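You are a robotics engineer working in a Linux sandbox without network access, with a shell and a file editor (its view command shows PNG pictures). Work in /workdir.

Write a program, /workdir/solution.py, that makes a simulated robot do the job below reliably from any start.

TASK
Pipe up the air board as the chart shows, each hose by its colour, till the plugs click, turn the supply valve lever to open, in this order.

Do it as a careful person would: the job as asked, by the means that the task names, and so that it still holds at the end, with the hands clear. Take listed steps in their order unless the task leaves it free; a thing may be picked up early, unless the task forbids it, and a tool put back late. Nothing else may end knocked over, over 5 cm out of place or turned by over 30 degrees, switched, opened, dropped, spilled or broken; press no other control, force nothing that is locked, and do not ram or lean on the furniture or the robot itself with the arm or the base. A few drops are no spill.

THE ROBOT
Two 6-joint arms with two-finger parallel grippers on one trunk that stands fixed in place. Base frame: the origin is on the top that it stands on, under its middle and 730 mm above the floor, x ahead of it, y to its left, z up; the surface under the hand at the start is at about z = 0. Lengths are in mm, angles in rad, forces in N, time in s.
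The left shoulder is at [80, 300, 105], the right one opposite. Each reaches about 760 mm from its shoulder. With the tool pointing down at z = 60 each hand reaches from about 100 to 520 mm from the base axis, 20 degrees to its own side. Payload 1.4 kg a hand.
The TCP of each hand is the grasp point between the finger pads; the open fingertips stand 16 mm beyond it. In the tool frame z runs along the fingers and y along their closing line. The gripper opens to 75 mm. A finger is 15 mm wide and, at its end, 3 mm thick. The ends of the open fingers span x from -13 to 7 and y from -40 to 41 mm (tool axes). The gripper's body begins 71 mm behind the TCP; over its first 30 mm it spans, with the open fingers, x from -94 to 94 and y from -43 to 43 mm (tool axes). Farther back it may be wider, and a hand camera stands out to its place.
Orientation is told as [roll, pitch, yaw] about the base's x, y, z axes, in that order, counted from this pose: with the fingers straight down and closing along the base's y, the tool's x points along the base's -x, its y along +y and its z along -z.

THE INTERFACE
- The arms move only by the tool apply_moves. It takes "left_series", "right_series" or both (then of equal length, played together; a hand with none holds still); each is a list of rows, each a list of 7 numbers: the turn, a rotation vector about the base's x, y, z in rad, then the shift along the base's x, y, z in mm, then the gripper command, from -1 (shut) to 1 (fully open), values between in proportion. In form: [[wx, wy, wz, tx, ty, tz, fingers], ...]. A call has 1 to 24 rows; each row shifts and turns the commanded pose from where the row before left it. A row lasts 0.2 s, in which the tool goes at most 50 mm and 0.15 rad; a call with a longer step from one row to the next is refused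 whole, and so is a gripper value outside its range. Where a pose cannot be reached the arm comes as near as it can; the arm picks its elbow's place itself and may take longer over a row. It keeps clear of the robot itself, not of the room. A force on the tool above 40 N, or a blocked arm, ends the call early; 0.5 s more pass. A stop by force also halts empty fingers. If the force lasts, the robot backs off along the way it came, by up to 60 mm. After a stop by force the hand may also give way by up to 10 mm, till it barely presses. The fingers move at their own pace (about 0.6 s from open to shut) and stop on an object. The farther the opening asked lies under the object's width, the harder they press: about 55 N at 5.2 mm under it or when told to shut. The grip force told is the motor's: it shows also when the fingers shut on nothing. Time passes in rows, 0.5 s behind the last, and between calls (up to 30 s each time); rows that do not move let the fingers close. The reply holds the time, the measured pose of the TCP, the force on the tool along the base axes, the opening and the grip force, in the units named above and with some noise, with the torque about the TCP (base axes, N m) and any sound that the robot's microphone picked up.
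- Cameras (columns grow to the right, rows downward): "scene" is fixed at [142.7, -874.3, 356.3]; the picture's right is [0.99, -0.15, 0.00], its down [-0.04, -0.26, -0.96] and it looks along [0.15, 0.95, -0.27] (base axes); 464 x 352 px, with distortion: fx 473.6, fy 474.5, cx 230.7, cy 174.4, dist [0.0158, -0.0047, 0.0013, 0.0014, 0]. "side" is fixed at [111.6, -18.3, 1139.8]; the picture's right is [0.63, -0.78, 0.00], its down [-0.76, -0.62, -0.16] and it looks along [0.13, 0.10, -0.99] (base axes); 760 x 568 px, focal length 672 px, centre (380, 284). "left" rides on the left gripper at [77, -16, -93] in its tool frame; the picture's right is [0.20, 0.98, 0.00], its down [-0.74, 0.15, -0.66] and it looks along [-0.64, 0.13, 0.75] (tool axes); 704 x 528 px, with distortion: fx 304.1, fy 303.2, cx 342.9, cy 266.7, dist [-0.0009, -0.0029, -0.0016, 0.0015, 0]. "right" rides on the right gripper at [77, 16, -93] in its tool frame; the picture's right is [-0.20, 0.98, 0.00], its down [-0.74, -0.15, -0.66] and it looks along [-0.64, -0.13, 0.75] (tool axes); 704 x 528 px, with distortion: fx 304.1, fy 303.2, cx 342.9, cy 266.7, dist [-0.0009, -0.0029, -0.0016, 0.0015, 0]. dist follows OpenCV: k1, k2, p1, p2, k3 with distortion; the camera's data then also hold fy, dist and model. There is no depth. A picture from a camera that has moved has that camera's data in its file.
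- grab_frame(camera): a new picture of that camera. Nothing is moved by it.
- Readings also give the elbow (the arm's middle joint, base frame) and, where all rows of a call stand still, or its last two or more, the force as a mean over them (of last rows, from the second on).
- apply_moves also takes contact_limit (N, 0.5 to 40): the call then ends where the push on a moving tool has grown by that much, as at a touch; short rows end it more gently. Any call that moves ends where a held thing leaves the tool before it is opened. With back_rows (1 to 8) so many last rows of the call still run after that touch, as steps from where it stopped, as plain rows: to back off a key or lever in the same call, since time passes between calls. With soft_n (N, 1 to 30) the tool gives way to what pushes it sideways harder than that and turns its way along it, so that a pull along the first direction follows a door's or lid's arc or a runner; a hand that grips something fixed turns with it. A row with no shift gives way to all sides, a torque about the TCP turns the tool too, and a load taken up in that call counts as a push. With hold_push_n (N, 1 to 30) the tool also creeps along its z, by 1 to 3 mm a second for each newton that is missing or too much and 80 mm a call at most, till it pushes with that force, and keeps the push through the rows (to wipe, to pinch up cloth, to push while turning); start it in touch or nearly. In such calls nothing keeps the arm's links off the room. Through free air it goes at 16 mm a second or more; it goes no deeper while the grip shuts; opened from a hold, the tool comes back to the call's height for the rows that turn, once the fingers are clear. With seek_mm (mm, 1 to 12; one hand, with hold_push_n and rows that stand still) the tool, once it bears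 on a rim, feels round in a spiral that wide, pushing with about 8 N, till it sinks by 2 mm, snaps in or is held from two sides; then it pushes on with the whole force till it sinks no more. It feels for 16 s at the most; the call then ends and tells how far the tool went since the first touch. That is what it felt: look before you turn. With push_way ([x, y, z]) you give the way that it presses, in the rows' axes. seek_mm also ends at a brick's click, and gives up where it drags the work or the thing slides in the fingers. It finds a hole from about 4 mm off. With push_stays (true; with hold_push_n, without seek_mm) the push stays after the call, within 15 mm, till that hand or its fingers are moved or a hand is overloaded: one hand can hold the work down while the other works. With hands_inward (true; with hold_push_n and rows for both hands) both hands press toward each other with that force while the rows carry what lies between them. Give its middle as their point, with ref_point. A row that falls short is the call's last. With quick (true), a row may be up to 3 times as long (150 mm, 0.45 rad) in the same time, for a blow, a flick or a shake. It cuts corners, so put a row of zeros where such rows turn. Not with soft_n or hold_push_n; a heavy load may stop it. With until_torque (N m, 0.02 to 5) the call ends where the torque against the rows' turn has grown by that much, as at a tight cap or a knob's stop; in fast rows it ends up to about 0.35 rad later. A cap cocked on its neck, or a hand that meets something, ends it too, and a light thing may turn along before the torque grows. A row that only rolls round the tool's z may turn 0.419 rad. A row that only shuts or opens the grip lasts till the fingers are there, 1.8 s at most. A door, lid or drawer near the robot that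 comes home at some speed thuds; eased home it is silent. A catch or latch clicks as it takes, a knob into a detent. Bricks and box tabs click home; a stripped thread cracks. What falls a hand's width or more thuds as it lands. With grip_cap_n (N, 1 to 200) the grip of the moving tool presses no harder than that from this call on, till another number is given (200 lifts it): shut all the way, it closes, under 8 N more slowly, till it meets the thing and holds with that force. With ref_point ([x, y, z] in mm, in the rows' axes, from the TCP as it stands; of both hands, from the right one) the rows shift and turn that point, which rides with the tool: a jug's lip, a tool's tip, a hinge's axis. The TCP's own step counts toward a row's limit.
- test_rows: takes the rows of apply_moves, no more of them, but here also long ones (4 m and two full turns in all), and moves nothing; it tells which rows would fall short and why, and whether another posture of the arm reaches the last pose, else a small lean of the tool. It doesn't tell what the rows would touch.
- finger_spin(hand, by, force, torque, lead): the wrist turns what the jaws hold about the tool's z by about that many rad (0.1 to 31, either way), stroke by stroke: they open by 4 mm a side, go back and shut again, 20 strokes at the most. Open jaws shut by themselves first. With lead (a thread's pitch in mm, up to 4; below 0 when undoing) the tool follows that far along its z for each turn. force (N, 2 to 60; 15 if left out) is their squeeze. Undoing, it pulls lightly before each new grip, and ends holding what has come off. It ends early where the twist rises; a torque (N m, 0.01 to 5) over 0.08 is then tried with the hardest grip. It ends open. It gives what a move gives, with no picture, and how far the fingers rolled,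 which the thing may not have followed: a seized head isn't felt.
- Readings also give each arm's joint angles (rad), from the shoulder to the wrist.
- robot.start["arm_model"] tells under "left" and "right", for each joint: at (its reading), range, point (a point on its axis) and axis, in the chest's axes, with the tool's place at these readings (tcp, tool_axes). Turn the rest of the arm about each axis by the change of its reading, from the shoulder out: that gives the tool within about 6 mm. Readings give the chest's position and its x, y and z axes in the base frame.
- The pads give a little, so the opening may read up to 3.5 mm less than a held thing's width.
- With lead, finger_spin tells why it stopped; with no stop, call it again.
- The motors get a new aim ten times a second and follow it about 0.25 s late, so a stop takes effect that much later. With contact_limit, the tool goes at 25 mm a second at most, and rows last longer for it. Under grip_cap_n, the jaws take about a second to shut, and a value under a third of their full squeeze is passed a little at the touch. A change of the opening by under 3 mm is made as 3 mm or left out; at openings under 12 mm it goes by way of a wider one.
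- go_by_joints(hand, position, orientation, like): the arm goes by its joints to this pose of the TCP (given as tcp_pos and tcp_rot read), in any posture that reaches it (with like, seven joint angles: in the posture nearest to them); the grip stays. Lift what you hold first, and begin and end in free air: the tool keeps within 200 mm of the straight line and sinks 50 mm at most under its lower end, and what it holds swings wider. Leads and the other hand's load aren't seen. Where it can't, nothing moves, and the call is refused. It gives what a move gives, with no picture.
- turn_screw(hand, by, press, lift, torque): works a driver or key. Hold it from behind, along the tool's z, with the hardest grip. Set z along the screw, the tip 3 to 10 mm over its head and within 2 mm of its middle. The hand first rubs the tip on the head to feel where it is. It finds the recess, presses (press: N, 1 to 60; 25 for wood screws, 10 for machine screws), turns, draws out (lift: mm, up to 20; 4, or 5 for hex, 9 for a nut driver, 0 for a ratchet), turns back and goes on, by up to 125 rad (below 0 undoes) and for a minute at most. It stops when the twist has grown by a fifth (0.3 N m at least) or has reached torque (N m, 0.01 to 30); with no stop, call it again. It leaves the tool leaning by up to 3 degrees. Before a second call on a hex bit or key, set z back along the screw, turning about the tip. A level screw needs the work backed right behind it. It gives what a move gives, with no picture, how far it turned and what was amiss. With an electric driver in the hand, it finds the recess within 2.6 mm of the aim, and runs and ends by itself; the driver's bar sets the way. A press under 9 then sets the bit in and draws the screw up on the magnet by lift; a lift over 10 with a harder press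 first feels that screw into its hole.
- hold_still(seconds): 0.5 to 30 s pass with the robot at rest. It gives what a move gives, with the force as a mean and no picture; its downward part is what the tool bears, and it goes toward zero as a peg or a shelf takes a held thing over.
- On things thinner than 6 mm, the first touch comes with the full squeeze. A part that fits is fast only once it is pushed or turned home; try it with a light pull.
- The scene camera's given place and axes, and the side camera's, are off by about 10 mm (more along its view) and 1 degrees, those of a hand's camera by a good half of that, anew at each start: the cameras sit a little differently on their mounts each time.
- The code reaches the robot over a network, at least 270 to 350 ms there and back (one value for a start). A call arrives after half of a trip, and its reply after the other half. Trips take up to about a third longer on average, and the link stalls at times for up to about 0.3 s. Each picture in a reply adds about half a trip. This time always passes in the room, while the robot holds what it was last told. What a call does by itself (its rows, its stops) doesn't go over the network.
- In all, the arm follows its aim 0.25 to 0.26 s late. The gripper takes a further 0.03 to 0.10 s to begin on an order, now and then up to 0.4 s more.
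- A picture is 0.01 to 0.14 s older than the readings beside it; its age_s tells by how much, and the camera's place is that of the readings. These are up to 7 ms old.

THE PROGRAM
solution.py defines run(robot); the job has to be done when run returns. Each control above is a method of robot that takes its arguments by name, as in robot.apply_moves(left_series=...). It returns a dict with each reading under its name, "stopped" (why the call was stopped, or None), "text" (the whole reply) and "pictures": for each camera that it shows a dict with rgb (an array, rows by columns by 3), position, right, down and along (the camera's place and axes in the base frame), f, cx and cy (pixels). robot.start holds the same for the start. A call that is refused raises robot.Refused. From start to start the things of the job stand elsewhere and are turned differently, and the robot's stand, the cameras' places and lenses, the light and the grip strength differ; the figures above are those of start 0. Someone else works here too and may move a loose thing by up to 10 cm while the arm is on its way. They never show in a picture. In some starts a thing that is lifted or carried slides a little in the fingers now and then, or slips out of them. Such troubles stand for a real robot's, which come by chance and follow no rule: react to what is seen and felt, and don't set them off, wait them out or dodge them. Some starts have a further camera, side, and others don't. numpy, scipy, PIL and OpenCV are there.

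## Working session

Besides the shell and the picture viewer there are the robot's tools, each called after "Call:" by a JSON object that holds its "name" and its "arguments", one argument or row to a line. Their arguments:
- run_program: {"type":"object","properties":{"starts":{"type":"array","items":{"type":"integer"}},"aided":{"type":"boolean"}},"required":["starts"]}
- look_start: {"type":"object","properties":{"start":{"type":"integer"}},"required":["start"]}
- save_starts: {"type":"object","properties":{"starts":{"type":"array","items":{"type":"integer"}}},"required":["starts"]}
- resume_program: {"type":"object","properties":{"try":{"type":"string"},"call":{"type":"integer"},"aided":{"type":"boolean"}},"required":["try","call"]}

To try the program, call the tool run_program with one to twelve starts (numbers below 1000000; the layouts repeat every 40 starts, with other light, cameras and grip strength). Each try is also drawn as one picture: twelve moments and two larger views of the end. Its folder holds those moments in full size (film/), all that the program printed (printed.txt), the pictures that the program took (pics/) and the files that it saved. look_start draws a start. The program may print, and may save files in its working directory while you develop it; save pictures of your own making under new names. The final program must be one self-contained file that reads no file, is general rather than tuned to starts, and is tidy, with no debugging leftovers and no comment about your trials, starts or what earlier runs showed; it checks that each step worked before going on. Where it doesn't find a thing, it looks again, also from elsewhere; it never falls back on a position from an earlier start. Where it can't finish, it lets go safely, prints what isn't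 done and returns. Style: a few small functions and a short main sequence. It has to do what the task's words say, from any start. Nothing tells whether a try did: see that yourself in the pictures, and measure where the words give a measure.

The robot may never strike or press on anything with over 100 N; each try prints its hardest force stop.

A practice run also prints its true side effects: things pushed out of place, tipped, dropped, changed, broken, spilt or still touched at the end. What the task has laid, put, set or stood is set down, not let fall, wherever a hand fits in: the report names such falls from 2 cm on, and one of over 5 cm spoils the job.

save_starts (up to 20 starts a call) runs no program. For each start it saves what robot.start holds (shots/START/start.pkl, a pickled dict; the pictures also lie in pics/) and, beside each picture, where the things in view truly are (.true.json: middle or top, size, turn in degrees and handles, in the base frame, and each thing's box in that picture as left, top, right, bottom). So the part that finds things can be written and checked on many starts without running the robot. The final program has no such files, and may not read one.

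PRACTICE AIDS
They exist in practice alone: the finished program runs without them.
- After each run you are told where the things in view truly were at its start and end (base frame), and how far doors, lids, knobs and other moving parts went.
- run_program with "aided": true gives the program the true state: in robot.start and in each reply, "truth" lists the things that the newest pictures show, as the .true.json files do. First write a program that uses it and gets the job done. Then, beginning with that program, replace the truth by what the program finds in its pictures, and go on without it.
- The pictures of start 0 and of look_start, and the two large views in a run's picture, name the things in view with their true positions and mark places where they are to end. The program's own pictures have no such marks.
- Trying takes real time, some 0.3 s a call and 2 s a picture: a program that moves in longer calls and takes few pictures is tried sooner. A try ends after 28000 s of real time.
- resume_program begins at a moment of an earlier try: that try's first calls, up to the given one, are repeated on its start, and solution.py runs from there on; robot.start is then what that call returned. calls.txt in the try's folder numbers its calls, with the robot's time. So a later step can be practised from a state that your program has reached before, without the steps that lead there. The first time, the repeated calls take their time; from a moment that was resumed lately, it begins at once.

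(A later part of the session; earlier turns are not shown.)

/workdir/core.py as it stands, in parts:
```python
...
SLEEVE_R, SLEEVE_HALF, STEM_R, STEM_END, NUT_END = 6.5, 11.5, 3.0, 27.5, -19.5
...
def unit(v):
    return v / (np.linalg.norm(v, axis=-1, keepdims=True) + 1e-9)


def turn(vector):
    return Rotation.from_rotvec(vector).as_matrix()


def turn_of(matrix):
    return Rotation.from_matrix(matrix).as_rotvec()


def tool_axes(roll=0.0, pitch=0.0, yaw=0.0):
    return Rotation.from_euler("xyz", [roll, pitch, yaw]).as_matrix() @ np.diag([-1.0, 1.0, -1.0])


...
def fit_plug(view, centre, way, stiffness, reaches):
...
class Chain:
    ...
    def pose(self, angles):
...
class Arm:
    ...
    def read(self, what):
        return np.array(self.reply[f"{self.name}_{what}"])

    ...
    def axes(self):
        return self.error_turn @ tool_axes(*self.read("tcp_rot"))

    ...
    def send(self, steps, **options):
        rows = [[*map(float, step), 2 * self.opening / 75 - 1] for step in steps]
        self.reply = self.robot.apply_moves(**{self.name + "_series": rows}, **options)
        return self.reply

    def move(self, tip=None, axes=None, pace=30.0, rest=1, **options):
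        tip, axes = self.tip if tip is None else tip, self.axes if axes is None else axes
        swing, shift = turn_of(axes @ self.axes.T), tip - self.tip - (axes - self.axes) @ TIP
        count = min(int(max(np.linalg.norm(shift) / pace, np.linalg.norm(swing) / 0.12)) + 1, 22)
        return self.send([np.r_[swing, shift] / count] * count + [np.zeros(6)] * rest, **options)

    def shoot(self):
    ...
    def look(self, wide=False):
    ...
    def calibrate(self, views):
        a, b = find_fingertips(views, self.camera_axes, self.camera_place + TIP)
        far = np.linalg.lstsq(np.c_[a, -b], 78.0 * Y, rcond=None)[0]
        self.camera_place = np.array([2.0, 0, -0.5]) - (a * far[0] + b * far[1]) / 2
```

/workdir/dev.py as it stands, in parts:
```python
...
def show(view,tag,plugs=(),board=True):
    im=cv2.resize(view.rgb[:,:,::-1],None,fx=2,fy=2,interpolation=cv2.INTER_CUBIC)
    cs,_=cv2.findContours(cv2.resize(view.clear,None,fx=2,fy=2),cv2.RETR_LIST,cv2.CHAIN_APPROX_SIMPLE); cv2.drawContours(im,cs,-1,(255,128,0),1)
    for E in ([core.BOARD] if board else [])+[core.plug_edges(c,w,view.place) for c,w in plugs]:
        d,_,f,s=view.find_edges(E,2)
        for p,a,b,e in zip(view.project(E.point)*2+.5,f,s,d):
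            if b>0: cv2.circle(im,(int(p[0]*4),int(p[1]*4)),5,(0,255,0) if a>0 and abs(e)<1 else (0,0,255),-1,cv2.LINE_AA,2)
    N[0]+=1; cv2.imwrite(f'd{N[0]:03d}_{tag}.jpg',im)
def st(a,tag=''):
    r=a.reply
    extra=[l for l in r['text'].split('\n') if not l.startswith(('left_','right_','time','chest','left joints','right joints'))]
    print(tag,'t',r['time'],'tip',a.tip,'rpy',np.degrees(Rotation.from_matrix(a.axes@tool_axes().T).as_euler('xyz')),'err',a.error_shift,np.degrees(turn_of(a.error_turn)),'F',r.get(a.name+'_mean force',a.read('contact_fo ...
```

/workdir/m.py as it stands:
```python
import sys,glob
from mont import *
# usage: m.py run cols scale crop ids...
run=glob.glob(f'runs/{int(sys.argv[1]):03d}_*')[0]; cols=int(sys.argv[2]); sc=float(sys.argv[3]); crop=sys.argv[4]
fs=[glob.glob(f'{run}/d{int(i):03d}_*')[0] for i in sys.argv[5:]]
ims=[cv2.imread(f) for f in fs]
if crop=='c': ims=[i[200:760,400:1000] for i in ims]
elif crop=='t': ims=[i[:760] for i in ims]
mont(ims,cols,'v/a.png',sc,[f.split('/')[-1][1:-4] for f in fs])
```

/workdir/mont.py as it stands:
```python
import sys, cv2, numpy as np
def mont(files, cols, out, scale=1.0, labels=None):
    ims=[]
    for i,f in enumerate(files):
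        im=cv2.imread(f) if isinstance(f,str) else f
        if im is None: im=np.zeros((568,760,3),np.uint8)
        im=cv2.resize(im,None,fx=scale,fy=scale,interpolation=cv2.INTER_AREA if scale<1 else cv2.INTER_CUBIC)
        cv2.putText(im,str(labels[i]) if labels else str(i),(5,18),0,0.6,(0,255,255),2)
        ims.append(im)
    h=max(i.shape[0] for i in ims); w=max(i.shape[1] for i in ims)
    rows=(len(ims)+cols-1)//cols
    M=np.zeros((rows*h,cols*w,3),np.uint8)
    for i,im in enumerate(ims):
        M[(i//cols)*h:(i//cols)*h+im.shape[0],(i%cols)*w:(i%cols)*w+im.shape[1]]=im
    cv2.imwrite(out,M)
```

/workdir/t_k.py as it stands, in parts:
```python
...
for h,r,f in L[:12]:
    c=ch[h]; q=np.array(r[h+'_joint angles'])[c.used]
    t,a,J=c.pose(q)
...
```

```bash
cd /workdir && cat runs/008_start0/printed.txt | cut -c1-200 | sed -n '9,70p' | sed 's/  */ /g'; ls runs/008_start0 | tail -12
```

```text
shut t 16.1 tip [-54.28 134.39 0.9 ] rpy [ -0.34 -17.58 6.4 ] err [-2.72 -1.02 -0.87] [-0.73 0.15 -0.93] F [-1.28, -0.51, 3.03] w 11.9 55.0 
in hand [ 1.22 0. -6.43] [-0.96 -0. 0.29]
lift t 18.9 tip [-68.87 135.44 33.88] rpy [ 0.07 -16.15 6.09] err [-2.72 -1.02 -0.87] [-0.73 0.15 -0.93] F [ 0. 0.7 -2.4] w 0.0 39.2 ['stopped in row 5 (left hand): the held thing left the tool
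{'name': 'white hose plug', 'centre': [369.0, 270.0, 7.0], 'size': [13.0, 13.0, 47.0], 'yaw': -80.0, 'tilt': 90, 'foot_top_z': [0.0, 13.0]}
above t 20.8 tip [-65.78 137.08 45.4 ] rpy [ 0.08 -16.07 9.39] err [-3.11 -1.64 -0.96] [-0.75 0.3 -0.96] F [ 0.4 -0.5 -1.7] w 32.0 0.1 
[-62.4 139.81 6.56] [0.99 0.17 0.01] 0.9632352941176471
near t 22.9 tip [-59.38 138.96 29.05] rpy [ -0.54 -18.31 10.03] err [-2.81 -1.36 -0.79] [-0.8 0.29 -0.99] F [ 0.2 -0.2 1.4] w 32.0 0.0 
[-62.35 139.9 6.61] [0.99 0.17 0. ] 0.9509803921568627
down t 25.8 tip [-60.38 140.4 0.96] rpy [ -0.26 -17.77 10.11] err [-2.8 -1.39 -0.92] [-0.82 0.08 -0.98] F [-1.1 -0.1 3.4] w 32.0 0.2 
shut t 28.5 tip [-60.09 140.39 0.83] rpy [ -0.42 -17.91 9.98] err [-2.62 -1.09 -0.96] [-0.89 -0.08 -1.19] F [-2.65, -0.06, 2.06] w 11.9 55.0 
in hand [ 0.41 -0. -6.21] [-0.95 -0. 0.3 ]
lift t 31.2 tip [-73.67 141.43 33.91] rpy [ 0.04 -16.54 9.79] err [-2.62 -1.09 -0.96] [-0.89 -0.08 -1.19] F [ 0.9 0.1 -2.4] w 11.9 54.5 
pre t 31.2 tip [-73.77 141.85 33.56] rpy [ 0.25 -16.19 10.13] err [-2.71 -0.66 -1.31] [-0.76 0.29 -0.79] F [ 0.9 0.1 -2.4] w 11.9 54.5 
 hand [ 0.32 -0.07 -5.81] [-0.95 -0.01 0.3 ] 0.69 stem tip [-48.55 146.04 38.33] way [ 0.99 0.17 -0.03] [117. 127.]
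pre t 34.5 tip [-30.31 249.61 45.37] rpy [ 0.2 -19. 1.78] err [-2.02 -1.6 -0.91] [-1.17 0.04 -0.86] F [-1.8 -2.1 -1.4] w 11.9 54.8 
 hand [ 0.69 -0.05 -6.06] [-0.96 -0.01 0.28] 0.79 stem tip [ -5.47 250.05 52.16] way [1. 0.02 0.05] [152. 169.]
pre t 36.5 tip [-31. 250.05 40.18] rpy [ -0.13 -16.41 0.64] err [-2.01 -1.34 -0.78] [-1.22 -0.04 -0.69] F [-3.6 -1.3 -0.5] w 11.9 54.6 
 hand [ 0.67 -0.04 -6.21] [-0.95 -0. 0.31] 0.82 stem tip [ -5.91 250.24 45.03] way [ 1. 0.01 -0.03] [158. 168.]
in t 39.0 tip [-23.75 251.62 39.93] rpy [ -0.53 -14.81 0.75] err [-2.76 -0.14 -0.61] [-1.17 0.07 -0.53] F [-5.2 -1.8 -2. ] w 11.9 54.9 
 hand [ 0.81 -0.08 -6.18] [-0.96 -0.01 0.28] 0.82 stem tip [ 1.37 251.56 44.95] way [ 1. -0. -0.03] [151. 162.]
push t 41.4 tip [-21.4 250.11 40.64] rpy [ -0.75 -15.34 0.59] err [-3.48 0.02 -1.04] [-1.23 0.17 -0.44] F [-3.93, -0.76, 0.63] w 11.9 55.0 
 hand [ 0.71 -0.07 -6.06] [-0.96 -0.01 0.28] 0.79 stem tip [ 3.8 249.94 45.79] way [ 1. -0.01 -0.02] [145. 163.]
 q-q0 [ 4. -2. -2. -7. -7. 0.] qc-q [ -1.95 0.81 -5.4 -40.46 -0.65 0.18] tau [-0.06 0.03 1.09 1. -0.01 0.04]
push t 43.8 tip [-20.45 250.17 40.6 ] rpy [ -0.81 -15.39 0.55] err [-3.86 0.11 -0.9 ] [-1.16 0.24 -0.46] F [-9.42, -1.76, -0.65] w 11.9 55.0 
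 hand [ 0.64 -0.01 -5.91] [-0.96 -0.01 0.28] 0.86 stem tip [ 4.86 250.21 45.73] way [ 1. -0. -0.01] [143. 163.]
 q-q0 [ 4. 2. -6. -9. -9. 0.] qc-q [ 0.09 -4.39 -8.81 -85.92 -6.3 0.36] tau [-0.12 0.61 3.01 2.27 0.07 0.01]
push t 46.2 tip [-19.79 250.13 40.58] rpy [ -0.86 -15.32 0.57] err [-4.52 0.2 -1.22] [-1.11 0.37 -0.43] F [-7.76, -1.0, 0.22] w 11.9 54.8 
 hand [ 0.73 -0.05 -6.09] [-0.96 -0.01 0.28] 0.84 stem tip [ 5.39 250.05 45.85] way [ 1. -0. -0.01] [144. 163.]
 q-q0 [ 6. 5. -11. -9. -9. 0.] qc-q [ 0.14 -8.58 -11.21 -133.38 -13.96 0.54] tau [-0.27 0.44 2.44 2.02 0.18 0.01]
push t 48.7 tip [-16.28 250.18 40.29] rpy [ -0.72 -16.01 0.4 ] err [-4.82 0.5 -1.47] [-1.19 0.48 -0.46] F [-7.69, -0.48, -0.07] w 11.9 55.2 
 hand [ 0.53 -0.05 -5.9 ] [-0.96 -0.01 0.27] 0.66 stem tip [ 9.08 249.97 45.85] way [ 1. -0.01 0. ] [135. 158.]
 q-q0 [ 7. 7. -11. -23. -11. 0.] qc-q [ 1.19 -11.78 -18.62 -166.84 -19.61 0.73] tau [-0.46 0.47 2.4 1.93 0.2 0.02]
push t 51.2 tip [-15.93 250.2 40.34] rpy [ -0.72 -16.02 0.41] err [-5.21 0.41 -1.43] [-1.19 0.59 -0.46] F [-11.39, -0.44, -0.52] w 11.9 55.4 
 hand [ 0.65 -0.02 -6.01] [-0.96 -0.01 0.28] 0.69 stem tip [ 9.28 250.12 45.83] way [ 1. -0. -0.] [135. 157.]
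 q-q0 [ 7. 7. -11. -27. -11. 0.] qc-q [ 3.23 -12.97 -26.02 -210.3 -27.26 0.91] tau [-0.79 0.87 3.69 2.88 0.32 0.04]
push t 53.5 tip [-15.45 250.16 40.26] rpy [ -0.69 -16.16 0.42] err [-5.77 0.58 -1.53] [-1.16 0.62 -0.43] F [-14.21, -0.77, -0.78] w 11.9 55.3 
 hand [ 0.73 -0.05 -6.11] [-0.96 -0.01 0.28] 0.69 stem tip [ 9.65 250.02 45.82] way [ 1. -0.01 -0. ] [132. 155.]
 q-q0 [ 7. 7. -11. -30. -12. 0.] qc-q [ 5.28 -14.17 -33.43 -254.76 -33.91 1.09] tau [-0.91 1.01 4.53 3.49 0.45 0.02]
push t 55.9 tip [-15.04 250.07 40.19] rpy [ -0.71 -16.23 0.54] err [-6.32 0.58 -1.71] [-1.18 0.77 -0.33] F [-14.32, -0.22, 0.18] w 11.9 54.9 
 hand [ 0.63 -0.12 -6.25] [-0.95 -0.01 0.3 ] 0.73 stem tip [ 10.1 249.94 45.33] way [ 1. -0. -0.03] [132. 154.]
 q-q0 [ 9. 9. -11. -34. -12. 2.] qc-q [ 5.32 -17.36 -40.83 -298.23 -41.57 -0.73] tau [-1.07 0.74 4.32 3.52 0.54 -0.04]
push t 58.2 tip [-14.73 250.15 40.17] rpy [ -0.73 -16.25 0.48] err [-6.96 0.4 -1.84] [-1.1 0.93 -0.37] F [-17.48, -1.43, -0.34] w 11.9 55.2 
 hand [ 0.74 -0.09 -6.3 ] [-0.96 -0.01 0.3 ] 0.75 stem tip [ 10.29 250.07 45.56] way [ 1. -0. -0.02] [132. 154.]
 q-q0 [ 9. 9. -13. -35. -12. 0.] qc-q [ 7.37 -18.56 -46.23 -344.69 -49.22 1.45] tau [-0.97 1.13 5.53 4.39 0.5 0.07]
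push t 61.1 tip [-14.43 250.17 40.2 ] rpy [ -0.72 -16.31 0.51] err [-2.63 -0.13 -1.05] [-1.19 0. -0.53] F [-17.86, -1.06, -0.11] w 11.9 55.0 ['stops so far: 1', 'stopped in row 4 (left hand): th
 hand [ 0.54 -0.09 -6.14] [-0.95 -0.01 0.3 ] 0.73 stem tip [ 10.82 250.03 45.35] way [ 1. -0. -0.02] [130. 153.]
 q-q0 [ 6. 9. -11. -21. -7. 2.] qc-q [ 12.42 -19.75 -55.64 -406.15 -61.87 -0.37] tau [-1.11 1.04 5.53 4.43 0.55 0.04]
{'stopped': 'stopped in row 4 (left hand): the arm was blocked; the commanded pose is now the measured one', 'time': 61.1, 'chest position': [0.1, 0.1, 105.1], 'chest axes': [[1.0, -0.0001, -0.0001], 
pull t 63.7 tip [-14.16 250.31 39.27] rpy [ -0.16 -18.62 0.12] err [-2.17 -1.31 -1.27] [-1.08 -0.01 -0.81] F [ 4.4 0. -0.8] w 11.9 55.4 ['stops so far: 1']
 hand [ 0.76 -0.02 -6.07] [-0.96 -0.01 0.28] 0.82 stem tip [ 10.65 250.18 45.87] way [ 1. -0. 0.04] [131. 153.]
relax t 66.1 tip [-14.3 250.25 39.64] rpy [ -0.41 -17.68 0.23] err [-2.57 -0.32 -1.02] [-1.15 0.02 -0.65] F [-2.8 0. -2.3] w 11.9 55.2 ['stops so far: 1']
 hand [ 0.74 0.01 -6. ] [-0.96 -0. 0.28] 0.77 stem tip [ 10.66 250.24 45.83] way [ 1. -0. 0.03] [133. 153.]
open t 68.5 tip [-13.44 250.35 41.98] rpy [ -0.45 -17.61 0.2 ] err [-2.37 -0.28 -0.87] [-1.09 -0.03 -0.6 ] F [-2.27, -0.57, -0.89] w 25.2 0.1 ['stops so far: 1']
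 hand [-0.62 -0.45 -4.87] [-0.98 -0.02 0.19] 0.83 stem tip [ 12.99 249.32 50.02] way [ 0.99 -0.02 0.12] [150. 171.]
d018_push.jpg
d019_push.jpg
d020_push.jpg
d021_pull.jpg
d022_relax.jpg
d023_open.jpg
d024_after.jpg
film
film.png
pics
printed.txt
solution.py
```

```bash
cd /workdir && python m.py 8 3 0.9 c 12 13 14 20 23 24; ls runs/008_start0/pics | tail -5; cat runs/008_start0/pics/$(ls runs/008_start0/pics | tail -1 | cut -d. -f1)*.json | head -c 1500
```

```text
065_left.png
067_left.json
067_left.png
070_left.json
070_left.png
{"position": [289.8, 361.8, 157.7], "right": [-0.2069, 0.9771, -0.048], "down": [0.5195, 0.1514, 0.8409], "along": [0.829, 0.1491, -0.5389], "f": 304.1, "cx": 342.9, "cy": 266.7, "fy": 303.2, "dist": [-0.0009, -0.0029, -0.0016, 0.0015, 0], "model": "radial", "age_s": 0.035}
```

View /workdir/v/a.png

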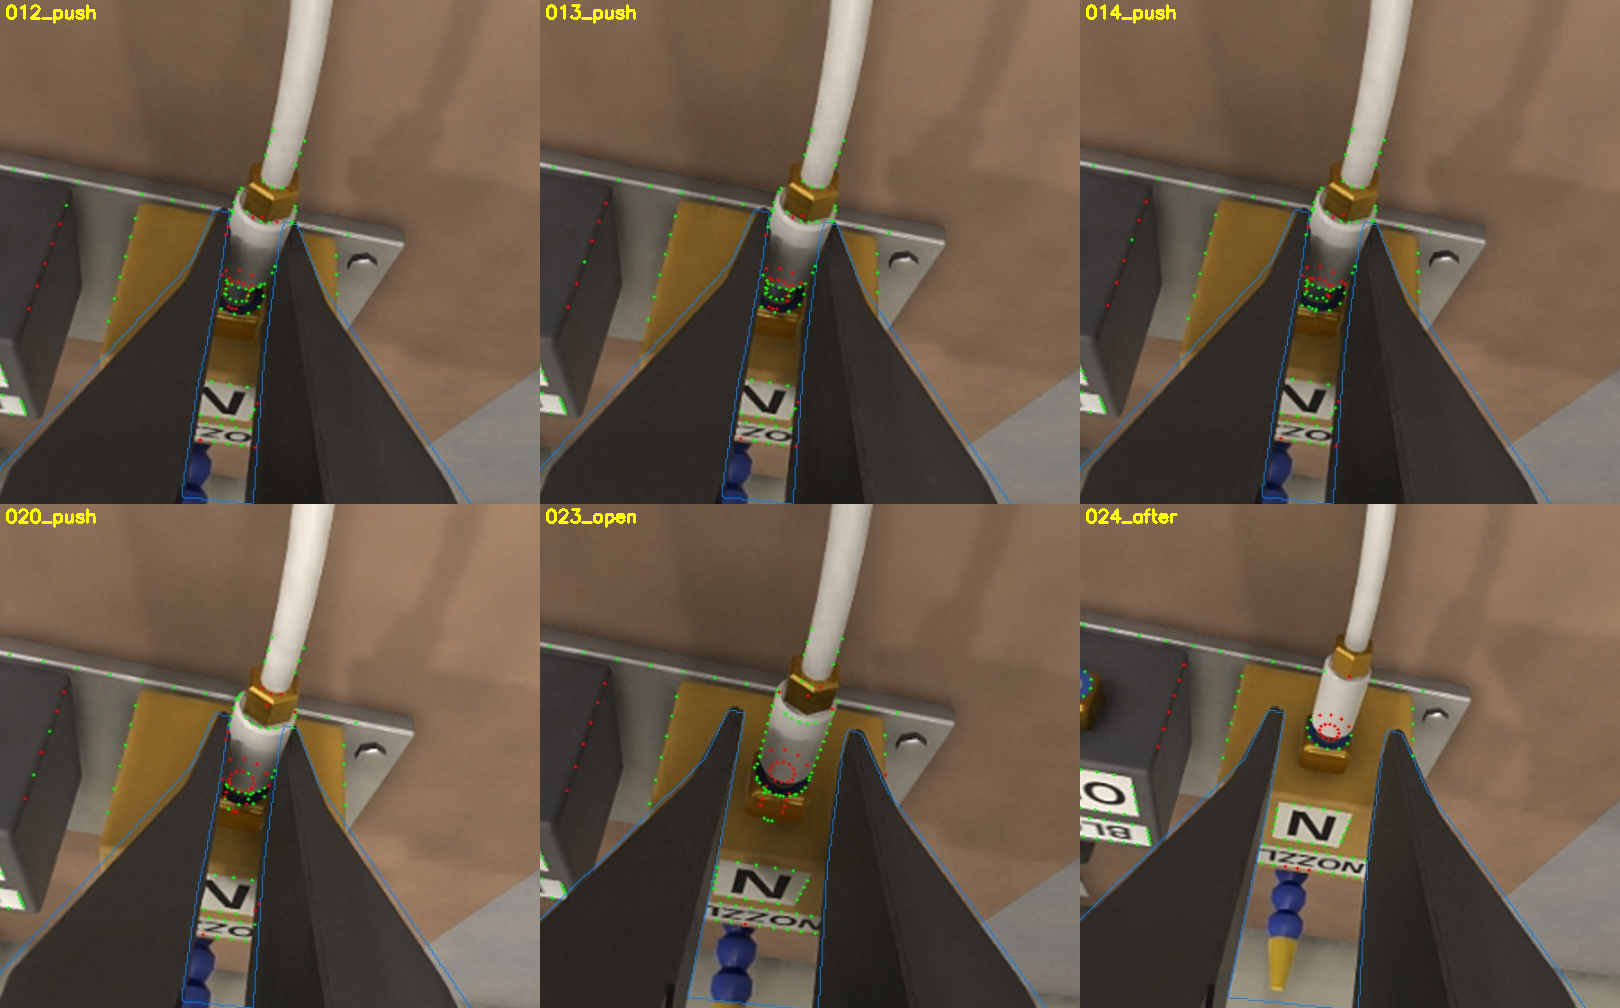

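View /workdir/runs/008_start0/film.png

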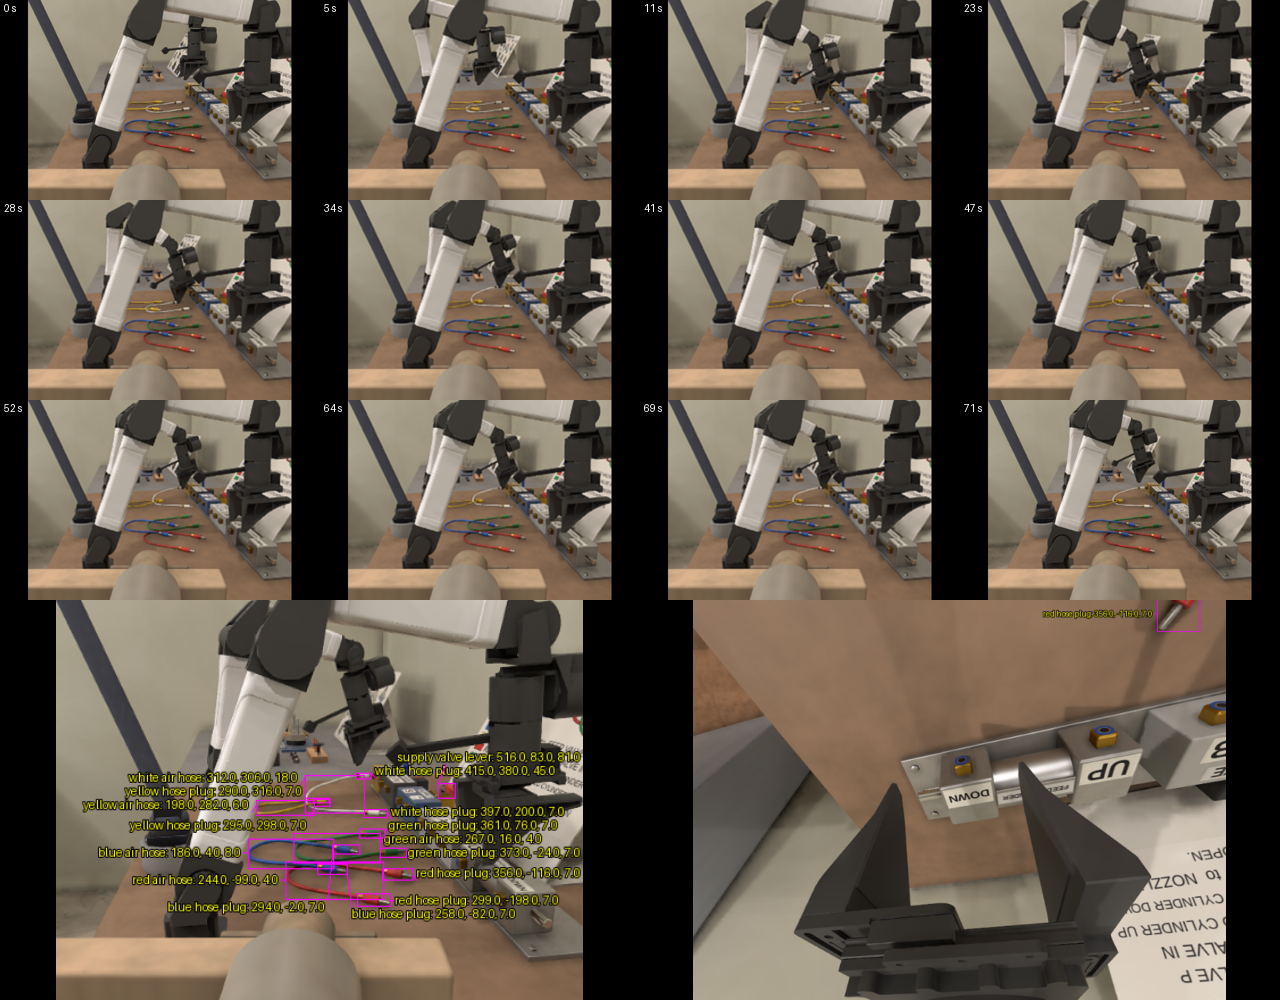

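```bash
cd /workdir && sed -n '20,34p' runs/008_start0/calls.txt | tr '\n' ';'; cat >> dev.py <<'E'
class Fake:
    def __init__(s,robot,start): s.r=robot; s.start=start
    def __getattr__(s,k): return getattr(s.r,k)
def revive(robot,n,name,org,cam,shift,rot):
    a=Arm(Fake(robot,pickle.load(open(f'/workdir/shots/{n}/start.pkl','rb'))),name,np.array(org,float))
    a.camera_place=np.array(cam); a.error_shift=np.array(shift); a.error_turn=turn(np.radians(rot))
    a.reply=robot.hold_still(seconds=0.5); a.opening=0 if a.read('finger_force')>10 else a.read('width')
    return a
E
cat > solution.py <<'E'
import sys; sys.path.insert(0,'/workdir')
from dev import *
def run(robot):
    a=revive(robot,0,'left',[428,130,0],[69.31,-13.54,-108.1],[-2.76,-0.14,-0.61],[-1.17,0.07,-0.53])
    hc,hw=np.array([.7,0,-6.1]),np.array([-.955,0,.296])
    def inhand(tag):
        v=a.look(); st(a,tag)
        T=np.kron(np.eye(2),a.axes); S=T@np.diag([.1,1,.1,100,30,100])@T.T
        c,way,q=fit_plug(v,a.tip+a.axes@hc,a.axes@hw,S,(5,3,2,2)); print('    hand',a.axes.T@(c-a.tip),a.axes.T@way,round(q,2),'stem tip',c+way*STEM_END,'way',way,np.round(v.score)); show(v,tag,[(c,way)])
        return c,way
    inhand('start')
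    for f in (10,18,25):
        r=a.send([np.zeros(6)]*15,hold_push_n=f,push_way=[1,0,0],push_stays=True); print(r['text'].split('chest axes')[1]); inhand(f'push{f}')
E
```

```text
20 23.4 s grab_frame;21 25.8 s apply_moves;22 26.1 s grab_frame;23 28.5 s apply_moves;24 29.0 s grab_frame;25 31.2 s apply_moves;26 31.6 s grab_frame;27 34.5 s apply_moves;28 34.9 s grab_frame;29 36.5 s apply_moves;30 36.8 s grab_frame;31 39.0 s apply_moves;32 39.4 s grab_frame;33 41.4 s apply_moves;34 41.9 s grab_frame;
```

Call:
{"name": "resume_program", "arguments": {
  "try": "008_start0",
  "call": 32,
  "aided": true
}}

```text
start 0: the program ran to its end; ended at 54 s after 8 calls; force stops 1, the hardest at 44 N; side effects: air white hose a is still touched; picture: runs/009_start0/film.png
truly, at the start (base frame, mm): yellow air hose middle [176.0, 254.0, 5.0]; yellow hose plug middle [288.0, 287.0, 7.0], turned -98.0 degrees; yellow hose plug middle [263.0, 182.0, 7.0], turned -103.0 degrees; white air hose middle [279.0, 204.0, 4.0]; white hose plug middle [374.0, 265.0, 7.0], turned -84.0 degrees; white hose plug middle [385.0, 166.0, 7.0], turned -83.0 degrees; green air hose middle [267.0, 16.0, 4.0]; green hose plug middle [361.0, 76.0, 7.0], turned -85.0 degrees; green hose plug middle [373.0, -24.0, 7.0], turned -84.0 degrees; blue air hose middle [186.0, 4.0, 8.0]; blue hose plug middle [294.0, -2.0, 7.0], turned -120.0 degrees; blue hose plug middle [258.0, -82.0, 7.0], turned -115.0 degrees; red air hose middle [244.0, -99.0, 4.0]; red hose plug middle [356.0, -116.0, 7.0], turned -125.0 degrees; red hose plug middle [299.0, -198.0, 7.0], turned -125.0 degrees; supply valve lever middle [516.0, 83.0, 81.0], turned to 0.0 degrees (shut 0.0, open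 90.0)
truly, at the end (base frame, mm): yellow air hose middle [202.0, 285.0, 7.0]; yellow hose plug middle [289.0, 325.0, 7.0], turned -90.0 degrees; yellow hose plug middle [300.0, 309.0, 12.0], turned -53.0 degrees; white air hose middle [315.0, 311.0, 34.0]; white hose plug middle [411.0, 380.0, 55.0], turned -88.0 degrees; white hose plug middle [396.0, 200.0, 7.0], turned -123.0 degrees; green air hose middle [267.0, 16.0, 4.0]; green hose plug middle [361.0, 76.0, 7.0], turned -85.0 degrees; green hose plug middle [373.0, -24.0, 7.0], turned -84.0 degrees; blue air hose middle [186.0, 4.0, 8.0]; blue hose plug middle [294.0, -2.0, 7.0], turned -120.0 degrees; blue hose plug middle [258.0, -82.0, 7.0], turned -115.0 degrees; red air hose middle [244.0, -99.0, 4.0]; red hose plug middle [356.0, -116.0, 7.0], turned -125.0 degrees; red hose plug middle [299.0, -198.0, 7.0], turned -125.0 degrees; supply valve lever middle [516.0, 83.0, 81.0], turned to 0.0 degrees (shut 0.0, open 90.0)
truly, parts that move: supply valve lever turns from 0 (shut) to 90 (open) degrees: 0 at the start, 0 to 0 on the way, 0 at the end
start t 41.1 tip [-23.64 251.61  39.92] rpy [ -0.56 -14.8    0.72] err [-2.65 -0.25 -0.92] [-1.2   0.08 -0.52] F [-4.54, -1.08, -0.39] w 11.9 55.0 
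    hand [ 0.88 -0.08 -6.25] [-0.96 -0.01  0.28] 0.84 stem tip [  1.4  251.47  45.11] way [ 1.   -0.   -0.02] [148. 162.]
: [[1.0, 0.0, 0.0001], [0.0, 1.0, 0.0001], [-0.0001, -0.0001, 1.0]]
push10 t 45.7 tip [-22.86 250.1   42.89] rpy [-1.29 -7.41  1.22] err [-4.    0.37 -0.05] [-1.17  0.24 -0.37] F [-10.68, -1.1, 1.59] w 11.9 54.7 
    hand [ 0.91 -0.12 -6.39] [-0.96 -0.01  0.28] 0.8 stem tip [  2.56 250.12  44.77] way [ 0.99  0.   -0.16] [140. 156.]
: [[1.0, 0.0, 0.0001], [0.0, 1.0, 0.0001], [-0.0001, -0.0001, 1.0]]
push18 t 50.2 tip [-21.33 249.54  48.66] rpy [-1.5   5.28  1.73] err [-5.65  1.09  1.73] [-1.14  1.35  0.1 ] F [-18.09, -0.76, 3.71] w 11.9 54.7 
    hand [ 1.08 -0.11 -6.51] [-0.95 -0.01  0.3 ] 0.78 stem tip [  3.57 249.9   44.67] way [ 0.92  0.01 -0.38] [132. 148.]
: [[1.0, -0.0002, 0.0001], [0.0002, 1.0, 0.0001], [-0.0001, -0.0001, 1.0]]
stops so far: 1, the hardest at 44 N
stopped in row 9 (left hand): the force on the tool passed its limit at 44 N (the readings are from after the stop); the commanded pose is now the measured one
push25 t 53.7 tip [-20.62 249.61  51.53] rpy [-1.88 13.5   2.01] err [-0.87  0.19 -0.14] [-1.31 -0.46  0.33] F [-26.99, -1.63, 2.3] w 11.9 55.4 ['stops so far: 1, the hardest at 44 N', 'stopped in row 9 (left hand): the force on the tool passed its limit at 44 N (the readings are from after the stop); the commanded pose is now the mea']
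    hand [ 0.93 -0.1  -5.85] [-0.96 -0.01  0.28] 0.8 stem tip [  3.77 250.04  43.88] way [ 0.87  0.01 -0.49] [121. 137.]
```

```bash
cd /workdir && cat > solution.py <<'E'
import sys; sys.path.insert(0,'/workdir')
from dev import *
K=np.array([80,80,80,10,10,10.])*1000
def run(robot):
    a=revive(robot,0,'left',[428,130,0],[69.31,-13.54,-108.1],[-2.76,-0.14,-0.61],[-1.17,0.07,-0.53])
    hc,hw=np.array([.7,0,-6.1]),np.array([-.955,0,.296])
    def inhand(tag):
        v=a.look(); st(a,tag)
        T=np.kron(np.eye(2),a.axes); S=T@np.diag([.1,1,.1,100,30,100])@T.T
        c,way,q=fit_plug(v,a.tip+a.axes@hc,a.axes@hw,S,(5,3,2,2)); print('       stem tip',c+way*STEM_END,'way',way,'T',a.read('torque')); show(v,tag,[(c,way)])
        return c,way
    inhand('start')
    ang=lambda: a.read('joint angles')[a.chain.used]
    q0=ang(); t0,R0,J=a.chain.pose(q0); qc=[q0.copy()]
    def load(*ws,rest=2):
        rows=[]
        for w in ws:
            t1,R1,_=a.chain.pose(qc[0]); qc[0]=q0+J.T@np.array(w,float)/K; t2,R2,_=a.chain.pose(qc[0])
            row=np.r_[turn_of(R2@R1.T),t2-t1]; n=int(max(np.linalg.norm(row[:3])/.1,np.linalg.norm(row[3:])/25))+1
            rows+=[row/n]*n
        return a.send(rows+[np.zeros(6)]*rest)
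    load([0,0,0,10,0,0]); inhand('10')
    for w in ([0,300,0,10,0,0],[0,-300,0,10,0,0],[0,0,300,10,0,0],[0,0,-300,10,0,0],[0,0,0,10,0,4],[0,0,0,10,0,-4],[0,0,0,10,4,0],[0,0,0,10,-4,0],[0,0,0,14,0,0],[0,-300,0,14,0,0],[0,300,0,14,0,0],[0,0,0,14,0,-5],[0,0,0,14,0,5]):
        r=load(w); inhand(str(w).replace(' ',''))
        if r['stopped']: break
E
```

```text
(no output)
```

Call:
{"name": "resume_program", "arguments": {
  "try": "008_start0",
  "call": 32,
  "aided": true
}}

```text
start 0: the program ran to its end; ended at 75 s after 30 calls; force stops 0; side effects: air white hose a is still touched; picture: runs/010_start0/film.png
truly, at the start (base frame, mm): yellow air hose middle [176.0, 254.0, 5.0]; yellow hose plug middle [288.0, 287.0, 7.0], turned -98.0 degrees; yellow hose plug middle [263.0, 182.0, 7.0], turned -103.0 degrees; white air hose middle [279.0, 204.0, 4.0]; white hose plug middle [374.0, 265.0, 7.0], turned -84.0 degrees; white hose plug middle [385.0, 166.0, 7.0], turned -83.0 degrees; green air hose middle [267.0, 16.0, 4.0]; green hose plug middle [361.0, 76.0, 7.0], turned -85.0 degrees; green hose plug middle [373.0, -24.0, 7.0], turned -84.0 degrees; blue air hose middle [186.0, 4.0, 8.0]; blue hose plug middle [294.0, -2.0, 7.0], turned -120.0 degrees; blue hose plug middle [258.0, -82.0, 7.0], turned -115.0 degrees; red air hose middle [244.0, -99.0, 4.0]; red hose plug middle [356.0, -116.0, 7.0], turned -125.0 degrees; red hose plug middle [299.0, -198.0, 7.0], turned -125.0 degrees; supply valve lever middle [516.0, 83.0, 81.0], turned to 0.0 degrees (shut 0.0, open 90.0)
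truly, at the end (base frame, mm): yellow air hose middle [198.0, 282.0, 6.0]; yellow hose plug middle [290.0, 317.0, 7.0], turned -93.0 degrees; yellow hose plug middle [295.0, 299.0, 7.0], turned -57.0 degrees; white air hose middle [312.0, 307.0, 18.0]; white hose plug middle [415.0, 380.0, 45.0], turned -90.0 degrees; white hose plug middle [397.0, 200.0, 7.0], turned -118.0 degrees; green air hose middle [267.0, 16.0, 4.0]; green hose plug middle [361.0, 76.0, 7.0], turned -85.0 degrees; green hose plug middle [373.0, -24.0, 7.0], turned -84.0 degrees; blue air hose middle [186.0, 4.0, 8.0]; blue hose plug middle [294.0, -2.0, 7.0], turned -120.0 degrees; blue hose plug middle [258.0, -82.0, 7.0], turned -115.0 degrees; red air hose middle [244.0, -99.0, 4.0]; red hose plug middle [356.0, -116.0, 7.0], turned -125.0 degrees; red hose plug middle [299.0, -198.0, 7.0], turned -125.0 degrees; supply valve lever middle [516.0, 83.0, 81.0], turned to 0.0 degrees (shut 0.0, open 90.0)
truly, parts that move: supply valve lever turns from 0 (shut) to 90 (open) degrees: 0 at the start, 0 to 0 on the way, 0 at the end
] F [-9.44, -1.0, 0.0] w 11.9 54.9 
       stem tip [  9.57 249.9   45.85] way [ 1.    0.01 -0.  ] T [-0.03  0.12 -0.05]
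[0,0,-300,10,0,0] t 52.7 tip [-15.26 250.53  40.14] rpy [ -0.7  -16.44  -0.47] err [-5.24  0.53 -1.56] [-1.16  0.59 -0.31] F [-13.24, -0.85, -0.77] w 11.9 55.1 
       stem tip [  9.85 250.02  45.7 ] way [ 1.   -0.02 -0.  ] T [-0.04  0.01  0.06]
[0,0,0,10,0,4] t 55.0 tip [-15.23 250.27  40.16] rpy [ -0.82 -16.39   0.19] err [-5.52  0.44 -2.04] [-1.17  0.62 -0.33] F [-12.82, -0.99, -5.12] w 11.9 54.4 
       stem tip [  9.73 249.89  45.9 ] way [ 1.   -0.01  0.  ] T [-0.05  0.02 -0.06]
[0,0,0,10,0,-4] t 57.5 tip [-15.23 250.17  40.18] rpy [ -0.84 -16.37   0.37] err [-5.18  0.44 -1.02] [-1.14  0.53 -0.37] F [-11.45, -0.55, 3.8] w 11.9 55.2 
       stem tip [  9.63 249.8   46.04] way [ 1.   -0.01  0.  ] T [-0.02 -0.04 -0.03]
[0,0,0,10,4,0] t 60.1 tip [-15.23 250.35  40.16] rpy [ -0.7  -16.36   0.1 ] err [-4.87 -3.13 -1.43] [-1.55  0.54 -0.77] F [-11.15, -3.83, 0.37] w 11.9 55.1 
       stem tip [  9.84 250.13  45.63] way [ 1.   -0.01 -0.  ] T [-0.04 -0.02 -0.08]
[0,0,0,10,-4,0] t 62.5 tip [-15.24 249.97  40.17] rpy [ -0.81 -16.36   0.72] err [-5.49  1.68 -1.32] [-0.89  0.53 -0.23] F [-9.76, 3.09, -0.03] w 11.9 54.5 
       stem tip [  9.71 249.93  45.91] way [ 1. -0.  0.] T [0.05 0.03 0.09]
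[0,0,0,14,0,0] t 64.9 tip [-15.02 250.07  40.14] rpy [ -0.82 -16.37   0.68] err [-6.15  0.33 -1.67] [-1.12  0.81 -0.29] F [-15.04, -1.48, -0.21] w 11.9 55.2 
       stem tip [  9.97 250.09  45.74] way [ 1.  0. -0.] T [0.06 0.11 0.02]
[0,-300,0,14,0,0] t 67.2 tip [-14.8  250.1   40.15] rpy [ -0.8  -16.39   0.64] err [-6.46  0.44 -1.77] [-1.16  0.9  -0.28] F [-14.71, -0.62, -0.05] w 11.9 54.9 
       stem tip [ 10.34 250.13  45.73] way [1. 0. 0.] T [ 0.03  0.15 -0.02]
[0,300,0,14,0,0] t 69.4 tip [-14.78 250.1   40.13] rpy [ -0.81 -16.4    0.64] err [-5.89  0.43 -1.58] [-1.17  0.72 -0.39] F [-12.35, -0.83, 1.53] w 11.9 55.3 
       stem tip [ 10.22 250.16  45.82] way [1. 0. 0.] T [-0.01  0.11  0.01]
[0,0,0,14,0,-5] t 71.5 tip [-14.69 250.13  40.11] rpy [ -0.82 -16.38   0.6 ] err [-6.1  0.5 -1. ] [-1.07  0.74 -0.29] F [-14.94, -0.84, 4.8] w 11.9 54.6 
       stem tip [ 10.36 250.11  45.63] way [ 1. -0. -0.] T [ 0.   -0.02  0.03]
[0,0,0,14,0,5] t 74.0 tip [-14.64 250.1   40.12] rpy [ -0.83 -16.38   0.64] err [-6.79  0.54 -2.41] [-1.19  0.91 -0.29] F [-14.68, -1.64, -2.93] w 11.9 55.0 
       stem tip [ 10.37 250.14  45.74] way [ 1.  0. -0.] T [0.01 0.2  0.  ]
```

```bash
cd /workdir && head -14 runs/010_start0/printed.txt | sed 's/  */ /g' | cut -c1-260
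```

```text
start t 41.1 tip [-23.63 251.61 39.91] rpy [ -0.56 -14.81 0.71] err [-2.74 -0.15 -0.83] [-1.2 0.07 -0.52] F [-4.83, -1.25, -0.09] w 11.9 55.0 
 stem tip [ 1.41 251.46 45.06] way [ 1. -0. -0.02] T [ 0.04 -0.09 0.04]
10 t 43.7 tip [-15.58 250.17 40.15] rpy [ -0.98 -16.47 0.52] err [-5.16 0.47 -1.55] [-1.11 0.54 -0.38] F [-13.25, -0.78, -0.36] w 11.9 55.1 
 stem tip [ 9.41 250.19 45.73] way [ 1. -0. -0.] T [-0.07 -0.03 -0.04]
[0,300,0,10,0,0] t 45.9 tip [-15.6 250.14 40.16] rpy [ -0.98 -16.45 0.55] err [-4.95 0.34 -1.43] [-1.1 0.44 -0.36] F [-10.63, -1.81, 0.43] w 11.9 55.7 
 stem tip [ 9.62 250.2 45.58] way [ 1. -0. -0.] T [ 0.01 -0.02 -0.01]
[0,-300,0,10,0,0] t 48.1 tip [-15.54 250.15 40.17] rpy [ -0.96 -16.44 0.54] err [-5.65 0.45 -1.64] [-1.09 0.68 -0.42] F [-11.08, 0.01, 0.59] w 11.9 54.6 
 stem tip [ 9.51 250.13 45.74] way [ 1. -0. -0.] T [-0.04 0.04 -0.03]
[0,0,300,10,0,0] t 50.3 tip [-15.38 249.58 40.14] rpy [ -1.17 -16.39 1.77] err [-5.16 0.13 -1.66] [-1.14 0.59 -0.46] F [-9.44, -1.0, 0.0] w 11.9 54.9 
 stem tip [ 9.57 249.9 45.85] way [ 1. 0.01 -0. ] T [-0.03 0.12 -0.05]
[0,0,-300,10,0,0] t 52.7 tip [-15.26 250.53 40.14] rpy [ -0.7 -16.44 -0.47] err [-5.24 0.53 -1.56] [-1.16 0.59 -0.31] F [-13.24, -0.85, -0.77] w 11.9 55.1 
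 stem tip [ 9.85 250.02 45.7 ] way [ 1. -0.02 -0. ] T [-0.04 0.01 0.06]
[0,0,0,10,0,4] t 55.0 tip [-15.23 250.27 40.16] rpy [ -0.82 -16.39 0.19] err [-5.52 0.44 -2.04] [-1.17 0.62 -0.33] F [-12.82, -0.99, -5.12] w 11.9 54.4 
 stem tip [ 9.73 249.89 45.9 ] way [ 1. -0.01 0. ] T [-0.05 0.02 -0.06]
```

```bash
cd /workdir && python - <<'E'
s=open('solution.py').read()
i=s.index("    load([0,0,0,10,0,0])")
s=s[:i]+'''    load([0,0,0,12,0,0]); inhand('12')
    for f,n in ((20,-0.2),(25,-0.12),(30,-0.12)):
        r=a.send([[0,n/12,0,0,0,0]]*12+[np.zeros(6)]*3,hold_push_n=f,push_way=[1,0,0],push_stays=True); print(r['text'].split('chest axes')[1]); inhand(f'push{f}')
        if r['stopped']: break
'''
open('solution.py','w').write(s)
E
```

```text
(no output)
```

Call:
{"name": "resume_program", "arguments": {
  "try": "008_start0",
  "call": 32,
  "aided": true
}}

```text
start 0: the program ran to its end; ended at 49 s after 6 calls; force stops 0; side effects: air white hose a is still touched; picture: runs/011_start0/film.png
truly, at the start (base frame, mm): yellow air hose middle [176.0, 254.0, 5.0]; yellow hose plug middle [288.0, 287.0, 7.0], turned -98.0 degrees; yellow hose plug middle [263.0, 182.0, 7.0], turned -103.0 degrees; white air hose middle [279.0, 204.0, 4.0]; white hose plug middle [374.0, 265.0, 7.0], turned -84.0 degrees; white hose plug middle [385.0, 166.0, 7.0], turned -83.0 degrees; green air hose middle [267.0, 16.0, 4.0]; green hose plug middle [361.0, 76.0, 7.0], turned -85.0 degrees; green hose plug middle [373.0, -24.0, 7.0], turned -84.0 degrees; blue air hose middle [186.0, 4.0, 8.0]; blue hose plug middle [294.0, -2.0, 7.0], turned -120.0 degrees; blue hose plug middle [258.0, -82.0, 7.0], turned -115.0 degrees; red air hose middle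 [244.0, -99.0, 4.0]; red hose plug middle [356.0, -116.0, 7.0], turned -125.0 degrees; red hose plug middle [299.0, -198.0, 7.0], turned -125.0 degrees; supply valve lever middle [516.0, 83.0, 81.0], turned to 0.0 degrees (shut 0.0, open 90.0)
truly, at the end (base frame, mm): yellow air hose middle [198.0, 282.0, 6.0]; yellow hose plug middle [290.0, 317.0, 7.0], turned -93.0 degrees; yellow hose plug middle [295.0, 299.0, 7.0], turned -57.0 degrees; white air hose middle [314.0, 306.0, 18.0]; white hose plug middle [417.0, 380.0, 45.0], turned -89.0 degrees; white hose plug middle [397.0, 200.0, 7.0], turned -117.0 degrees; green air hose middle [267.0, 16.0, 4.0]; green hose plug middle [361.0, 76.0, 7.0], turned -85.0 degrees; green hose plug middle [373.0, -24.0, 7.0], turned -84.0 degrees; blue air hose middle [186.0, 4.0, 8.0]; blue hose plug middle [294.0, -2.0, 7.0], turned -120.0 degrees; blue hose plug middle [258.0, -82.0, 7.0], turned -115.0 degrees; red air hose middle [244.0, -99.0, 4.0]; red hose plug middle [356.0, -116.0, 7.0], turned -125.0 degrees; red hose plug middle [299.0, -198.0, 7.0], turned -125.0 degrees; supply valve lever middle [516.0, 83.0, 81.0], turned to 0.0 degrees (shut 0.0, open 90.0)
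truly, parts that move: supply valve lever turns from 0 (shut) to 90 (open) degrees: 0 at the start, 0 to 0 on the way, 0 at the end
start t 41.1 tip [-23.64 251.59  39.9 ] rpy [ -0.55 -14.82   0.72] err [-2.75 -0.17 -0.83] [-1.2   0.06 -0.51] F [-4.83, -1.25, -0.09] w 11.9 55.0 
       stem tip [  1.36 251.44  45.02] way [ 1.   -0.   -0.03] T [ 0.04 -0.09  0.04]
12 t 43.8 tip [-15.24 250.2   40.11] rpy [ -0.58 -16.4    0.3 ] err [-5.64  0.41 -1.7 ] [-1.1   0.67 -0.43] F [-12.95, -1.13, 0.31] w 11.9 55.1 
       stem tip [ 10.05 250.06  45.68] way [ 1.   -0.01  0.  ] T [0.   0.09 0.  ]
: [[1.0, -0.0001, -0.0001], [0.0001, 1.0, -0.0001], [0.0001, 0.0001, 1.0]]
stops so far: 1
stopped in row 14 (left hand): the arm was blocked (hand on something outside); the commanded pose is now the measured one
push20 t 48.1 tip [-11.88 249.81  39.75] rpy [ -0.82 -17.42   1.33] err [-2.47 -0.42 -1.09] [-1.17 -0.03 -0.52] F [-20.74, -0.54, 18.86] w 11.9 55.1 ['stops so far: 1', 'stopped in row 14 (left hand): the arm was blocked (hand on something outside); the commanded pose is now the measured one']
       stem tip [ 12.94 250.26  45.94] way [1.   0.02 0.02] T [0.1  0.19 0.02]
```

```bash
cd /workdir && cat > solution.py <<'E'
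import sys; sys.path.insert(0,'/workdir')
from dev import *
K=np.array([80,80,80,10,10,10.])*1000
org=np.array([428,130,0.])
def true_plug(robot,colour,near):
    T=robot.grab_frame(camera='side')['truth']
    T=T['things'] if isinstance(T,dict) else T
    P=[t for t in T if t['name']==colour+' hose plug']
    t=min(P,key=lambda t:np.linalg.norm(np.array(t['centre'])-org-near))
    y=np.radians(t['yaw']+90); way=np.array([np.cos(y),np.sin(y),0]); c=np.array(t['centre'])-org-4*way; c[2]-=.5
    return c,way
def run(robot):
    a=Arm(robot,'left',org)
    vs=[]
    for p in ([-160,200,110],[-150,120,100]):
        a.move(np.array(p,float),tool_axes(0,-0.1,0)); vs.append(a.shoot())
    a.calibrate(vs)
    v=a.look(True)
    c,way=true_plug(robot,'white',np.array([-54,135,7]))
    S=np.diag([.01,.01,4,1000,1000,10])
    for attempt in range(3):
        R=tool_axes(0,-0.3,np.arctan2(way[1],way[0]))
        a.opening=32
        a.move(c+[0,0,45]-5*way,R); v=a.look()
        c,way,q=fit_plug(v,c,way,S,(6,4,3,2,2))
        a.move(c+[0,0,12]-5*way,R,pace=15); v=a.look()
        c,way,q=fit_plug(v,c,way,S,(6,4,3,2,2))
        a.move(c+[0,0,-6.5]-5*way,R,pace=6); v=a.look()
        a.opening=0; a.send([np.zeros(6)]*3); v=a.look(); st(a,'shut')
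        hc,hw=a.axes.T@(c-a.tip)*[1,0,1],unit(a.axes.T@way*[1,0,1]); print('in hand',hc,hw)
        a.move(a.tip+[-10,0,45],pace=15); st(a,'lift')
        if a.read('width')>8: break
        c,way=true_plug(robot,'white',c)
    def inhand(tag):
        v=a.look(); st(a,tag)
        T=np.kron(np.eye(2),a.axes); S=T@np.diag([.1,1,.1,100,30,100])@T.T
        c,way,q=fit_plug(v,a.tip+a.axes@hc,a.axes@hw,S,(5,3,2,2)); print('    hand',a.axes.T@(c-a.tip),a.axes.T@way,round(q,2),'stem tip',c+way*STEM_END,'way',way,np.round(v.score)); show(v,tag,[(c,way)])
        return c,way
    port=np.array([0,250,45.])
    def servo(goal,tol=0.8):
        for k in range(8):
            c,way=inhand('pre'); e=goal-(c+way*STEM_END)
            if np.abs(e[1:]).max()<tol and abs(e[0])<2 and k: break
            sw=np.cross(way,X) if k<2 else np.zeros(3); R=turn(sw)@a.axes
            a.move(goal-R@a.axes.T@(c+way*STEM_END-a.tip),R,pace=15)
    servo(port-6*X)
    a.send([[0,0,0,4,0,0]]*4+[np.zeros(6)]); inhand('in')
    ang=lambda: a.read('joint angles')[a.chain.used]
    q0=ang(); t0,R0,J=a.chain.pose(q0)
    def rows(fs):
        P=[a.chain.pose(q0+J[3]*f/K) for f in fs]
        return [np.r_[turn_of(q[1]@p[1].T),q[0]-p[0]] for p,q in zip(P,P[1:])]
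    r=a.send(rows([0,3,6,9,13,17,21,25,28,28,24,20,16,12,8,4,0,0])); print(r['text']); inhand('pulse')
E
```

```text
(no output)
```

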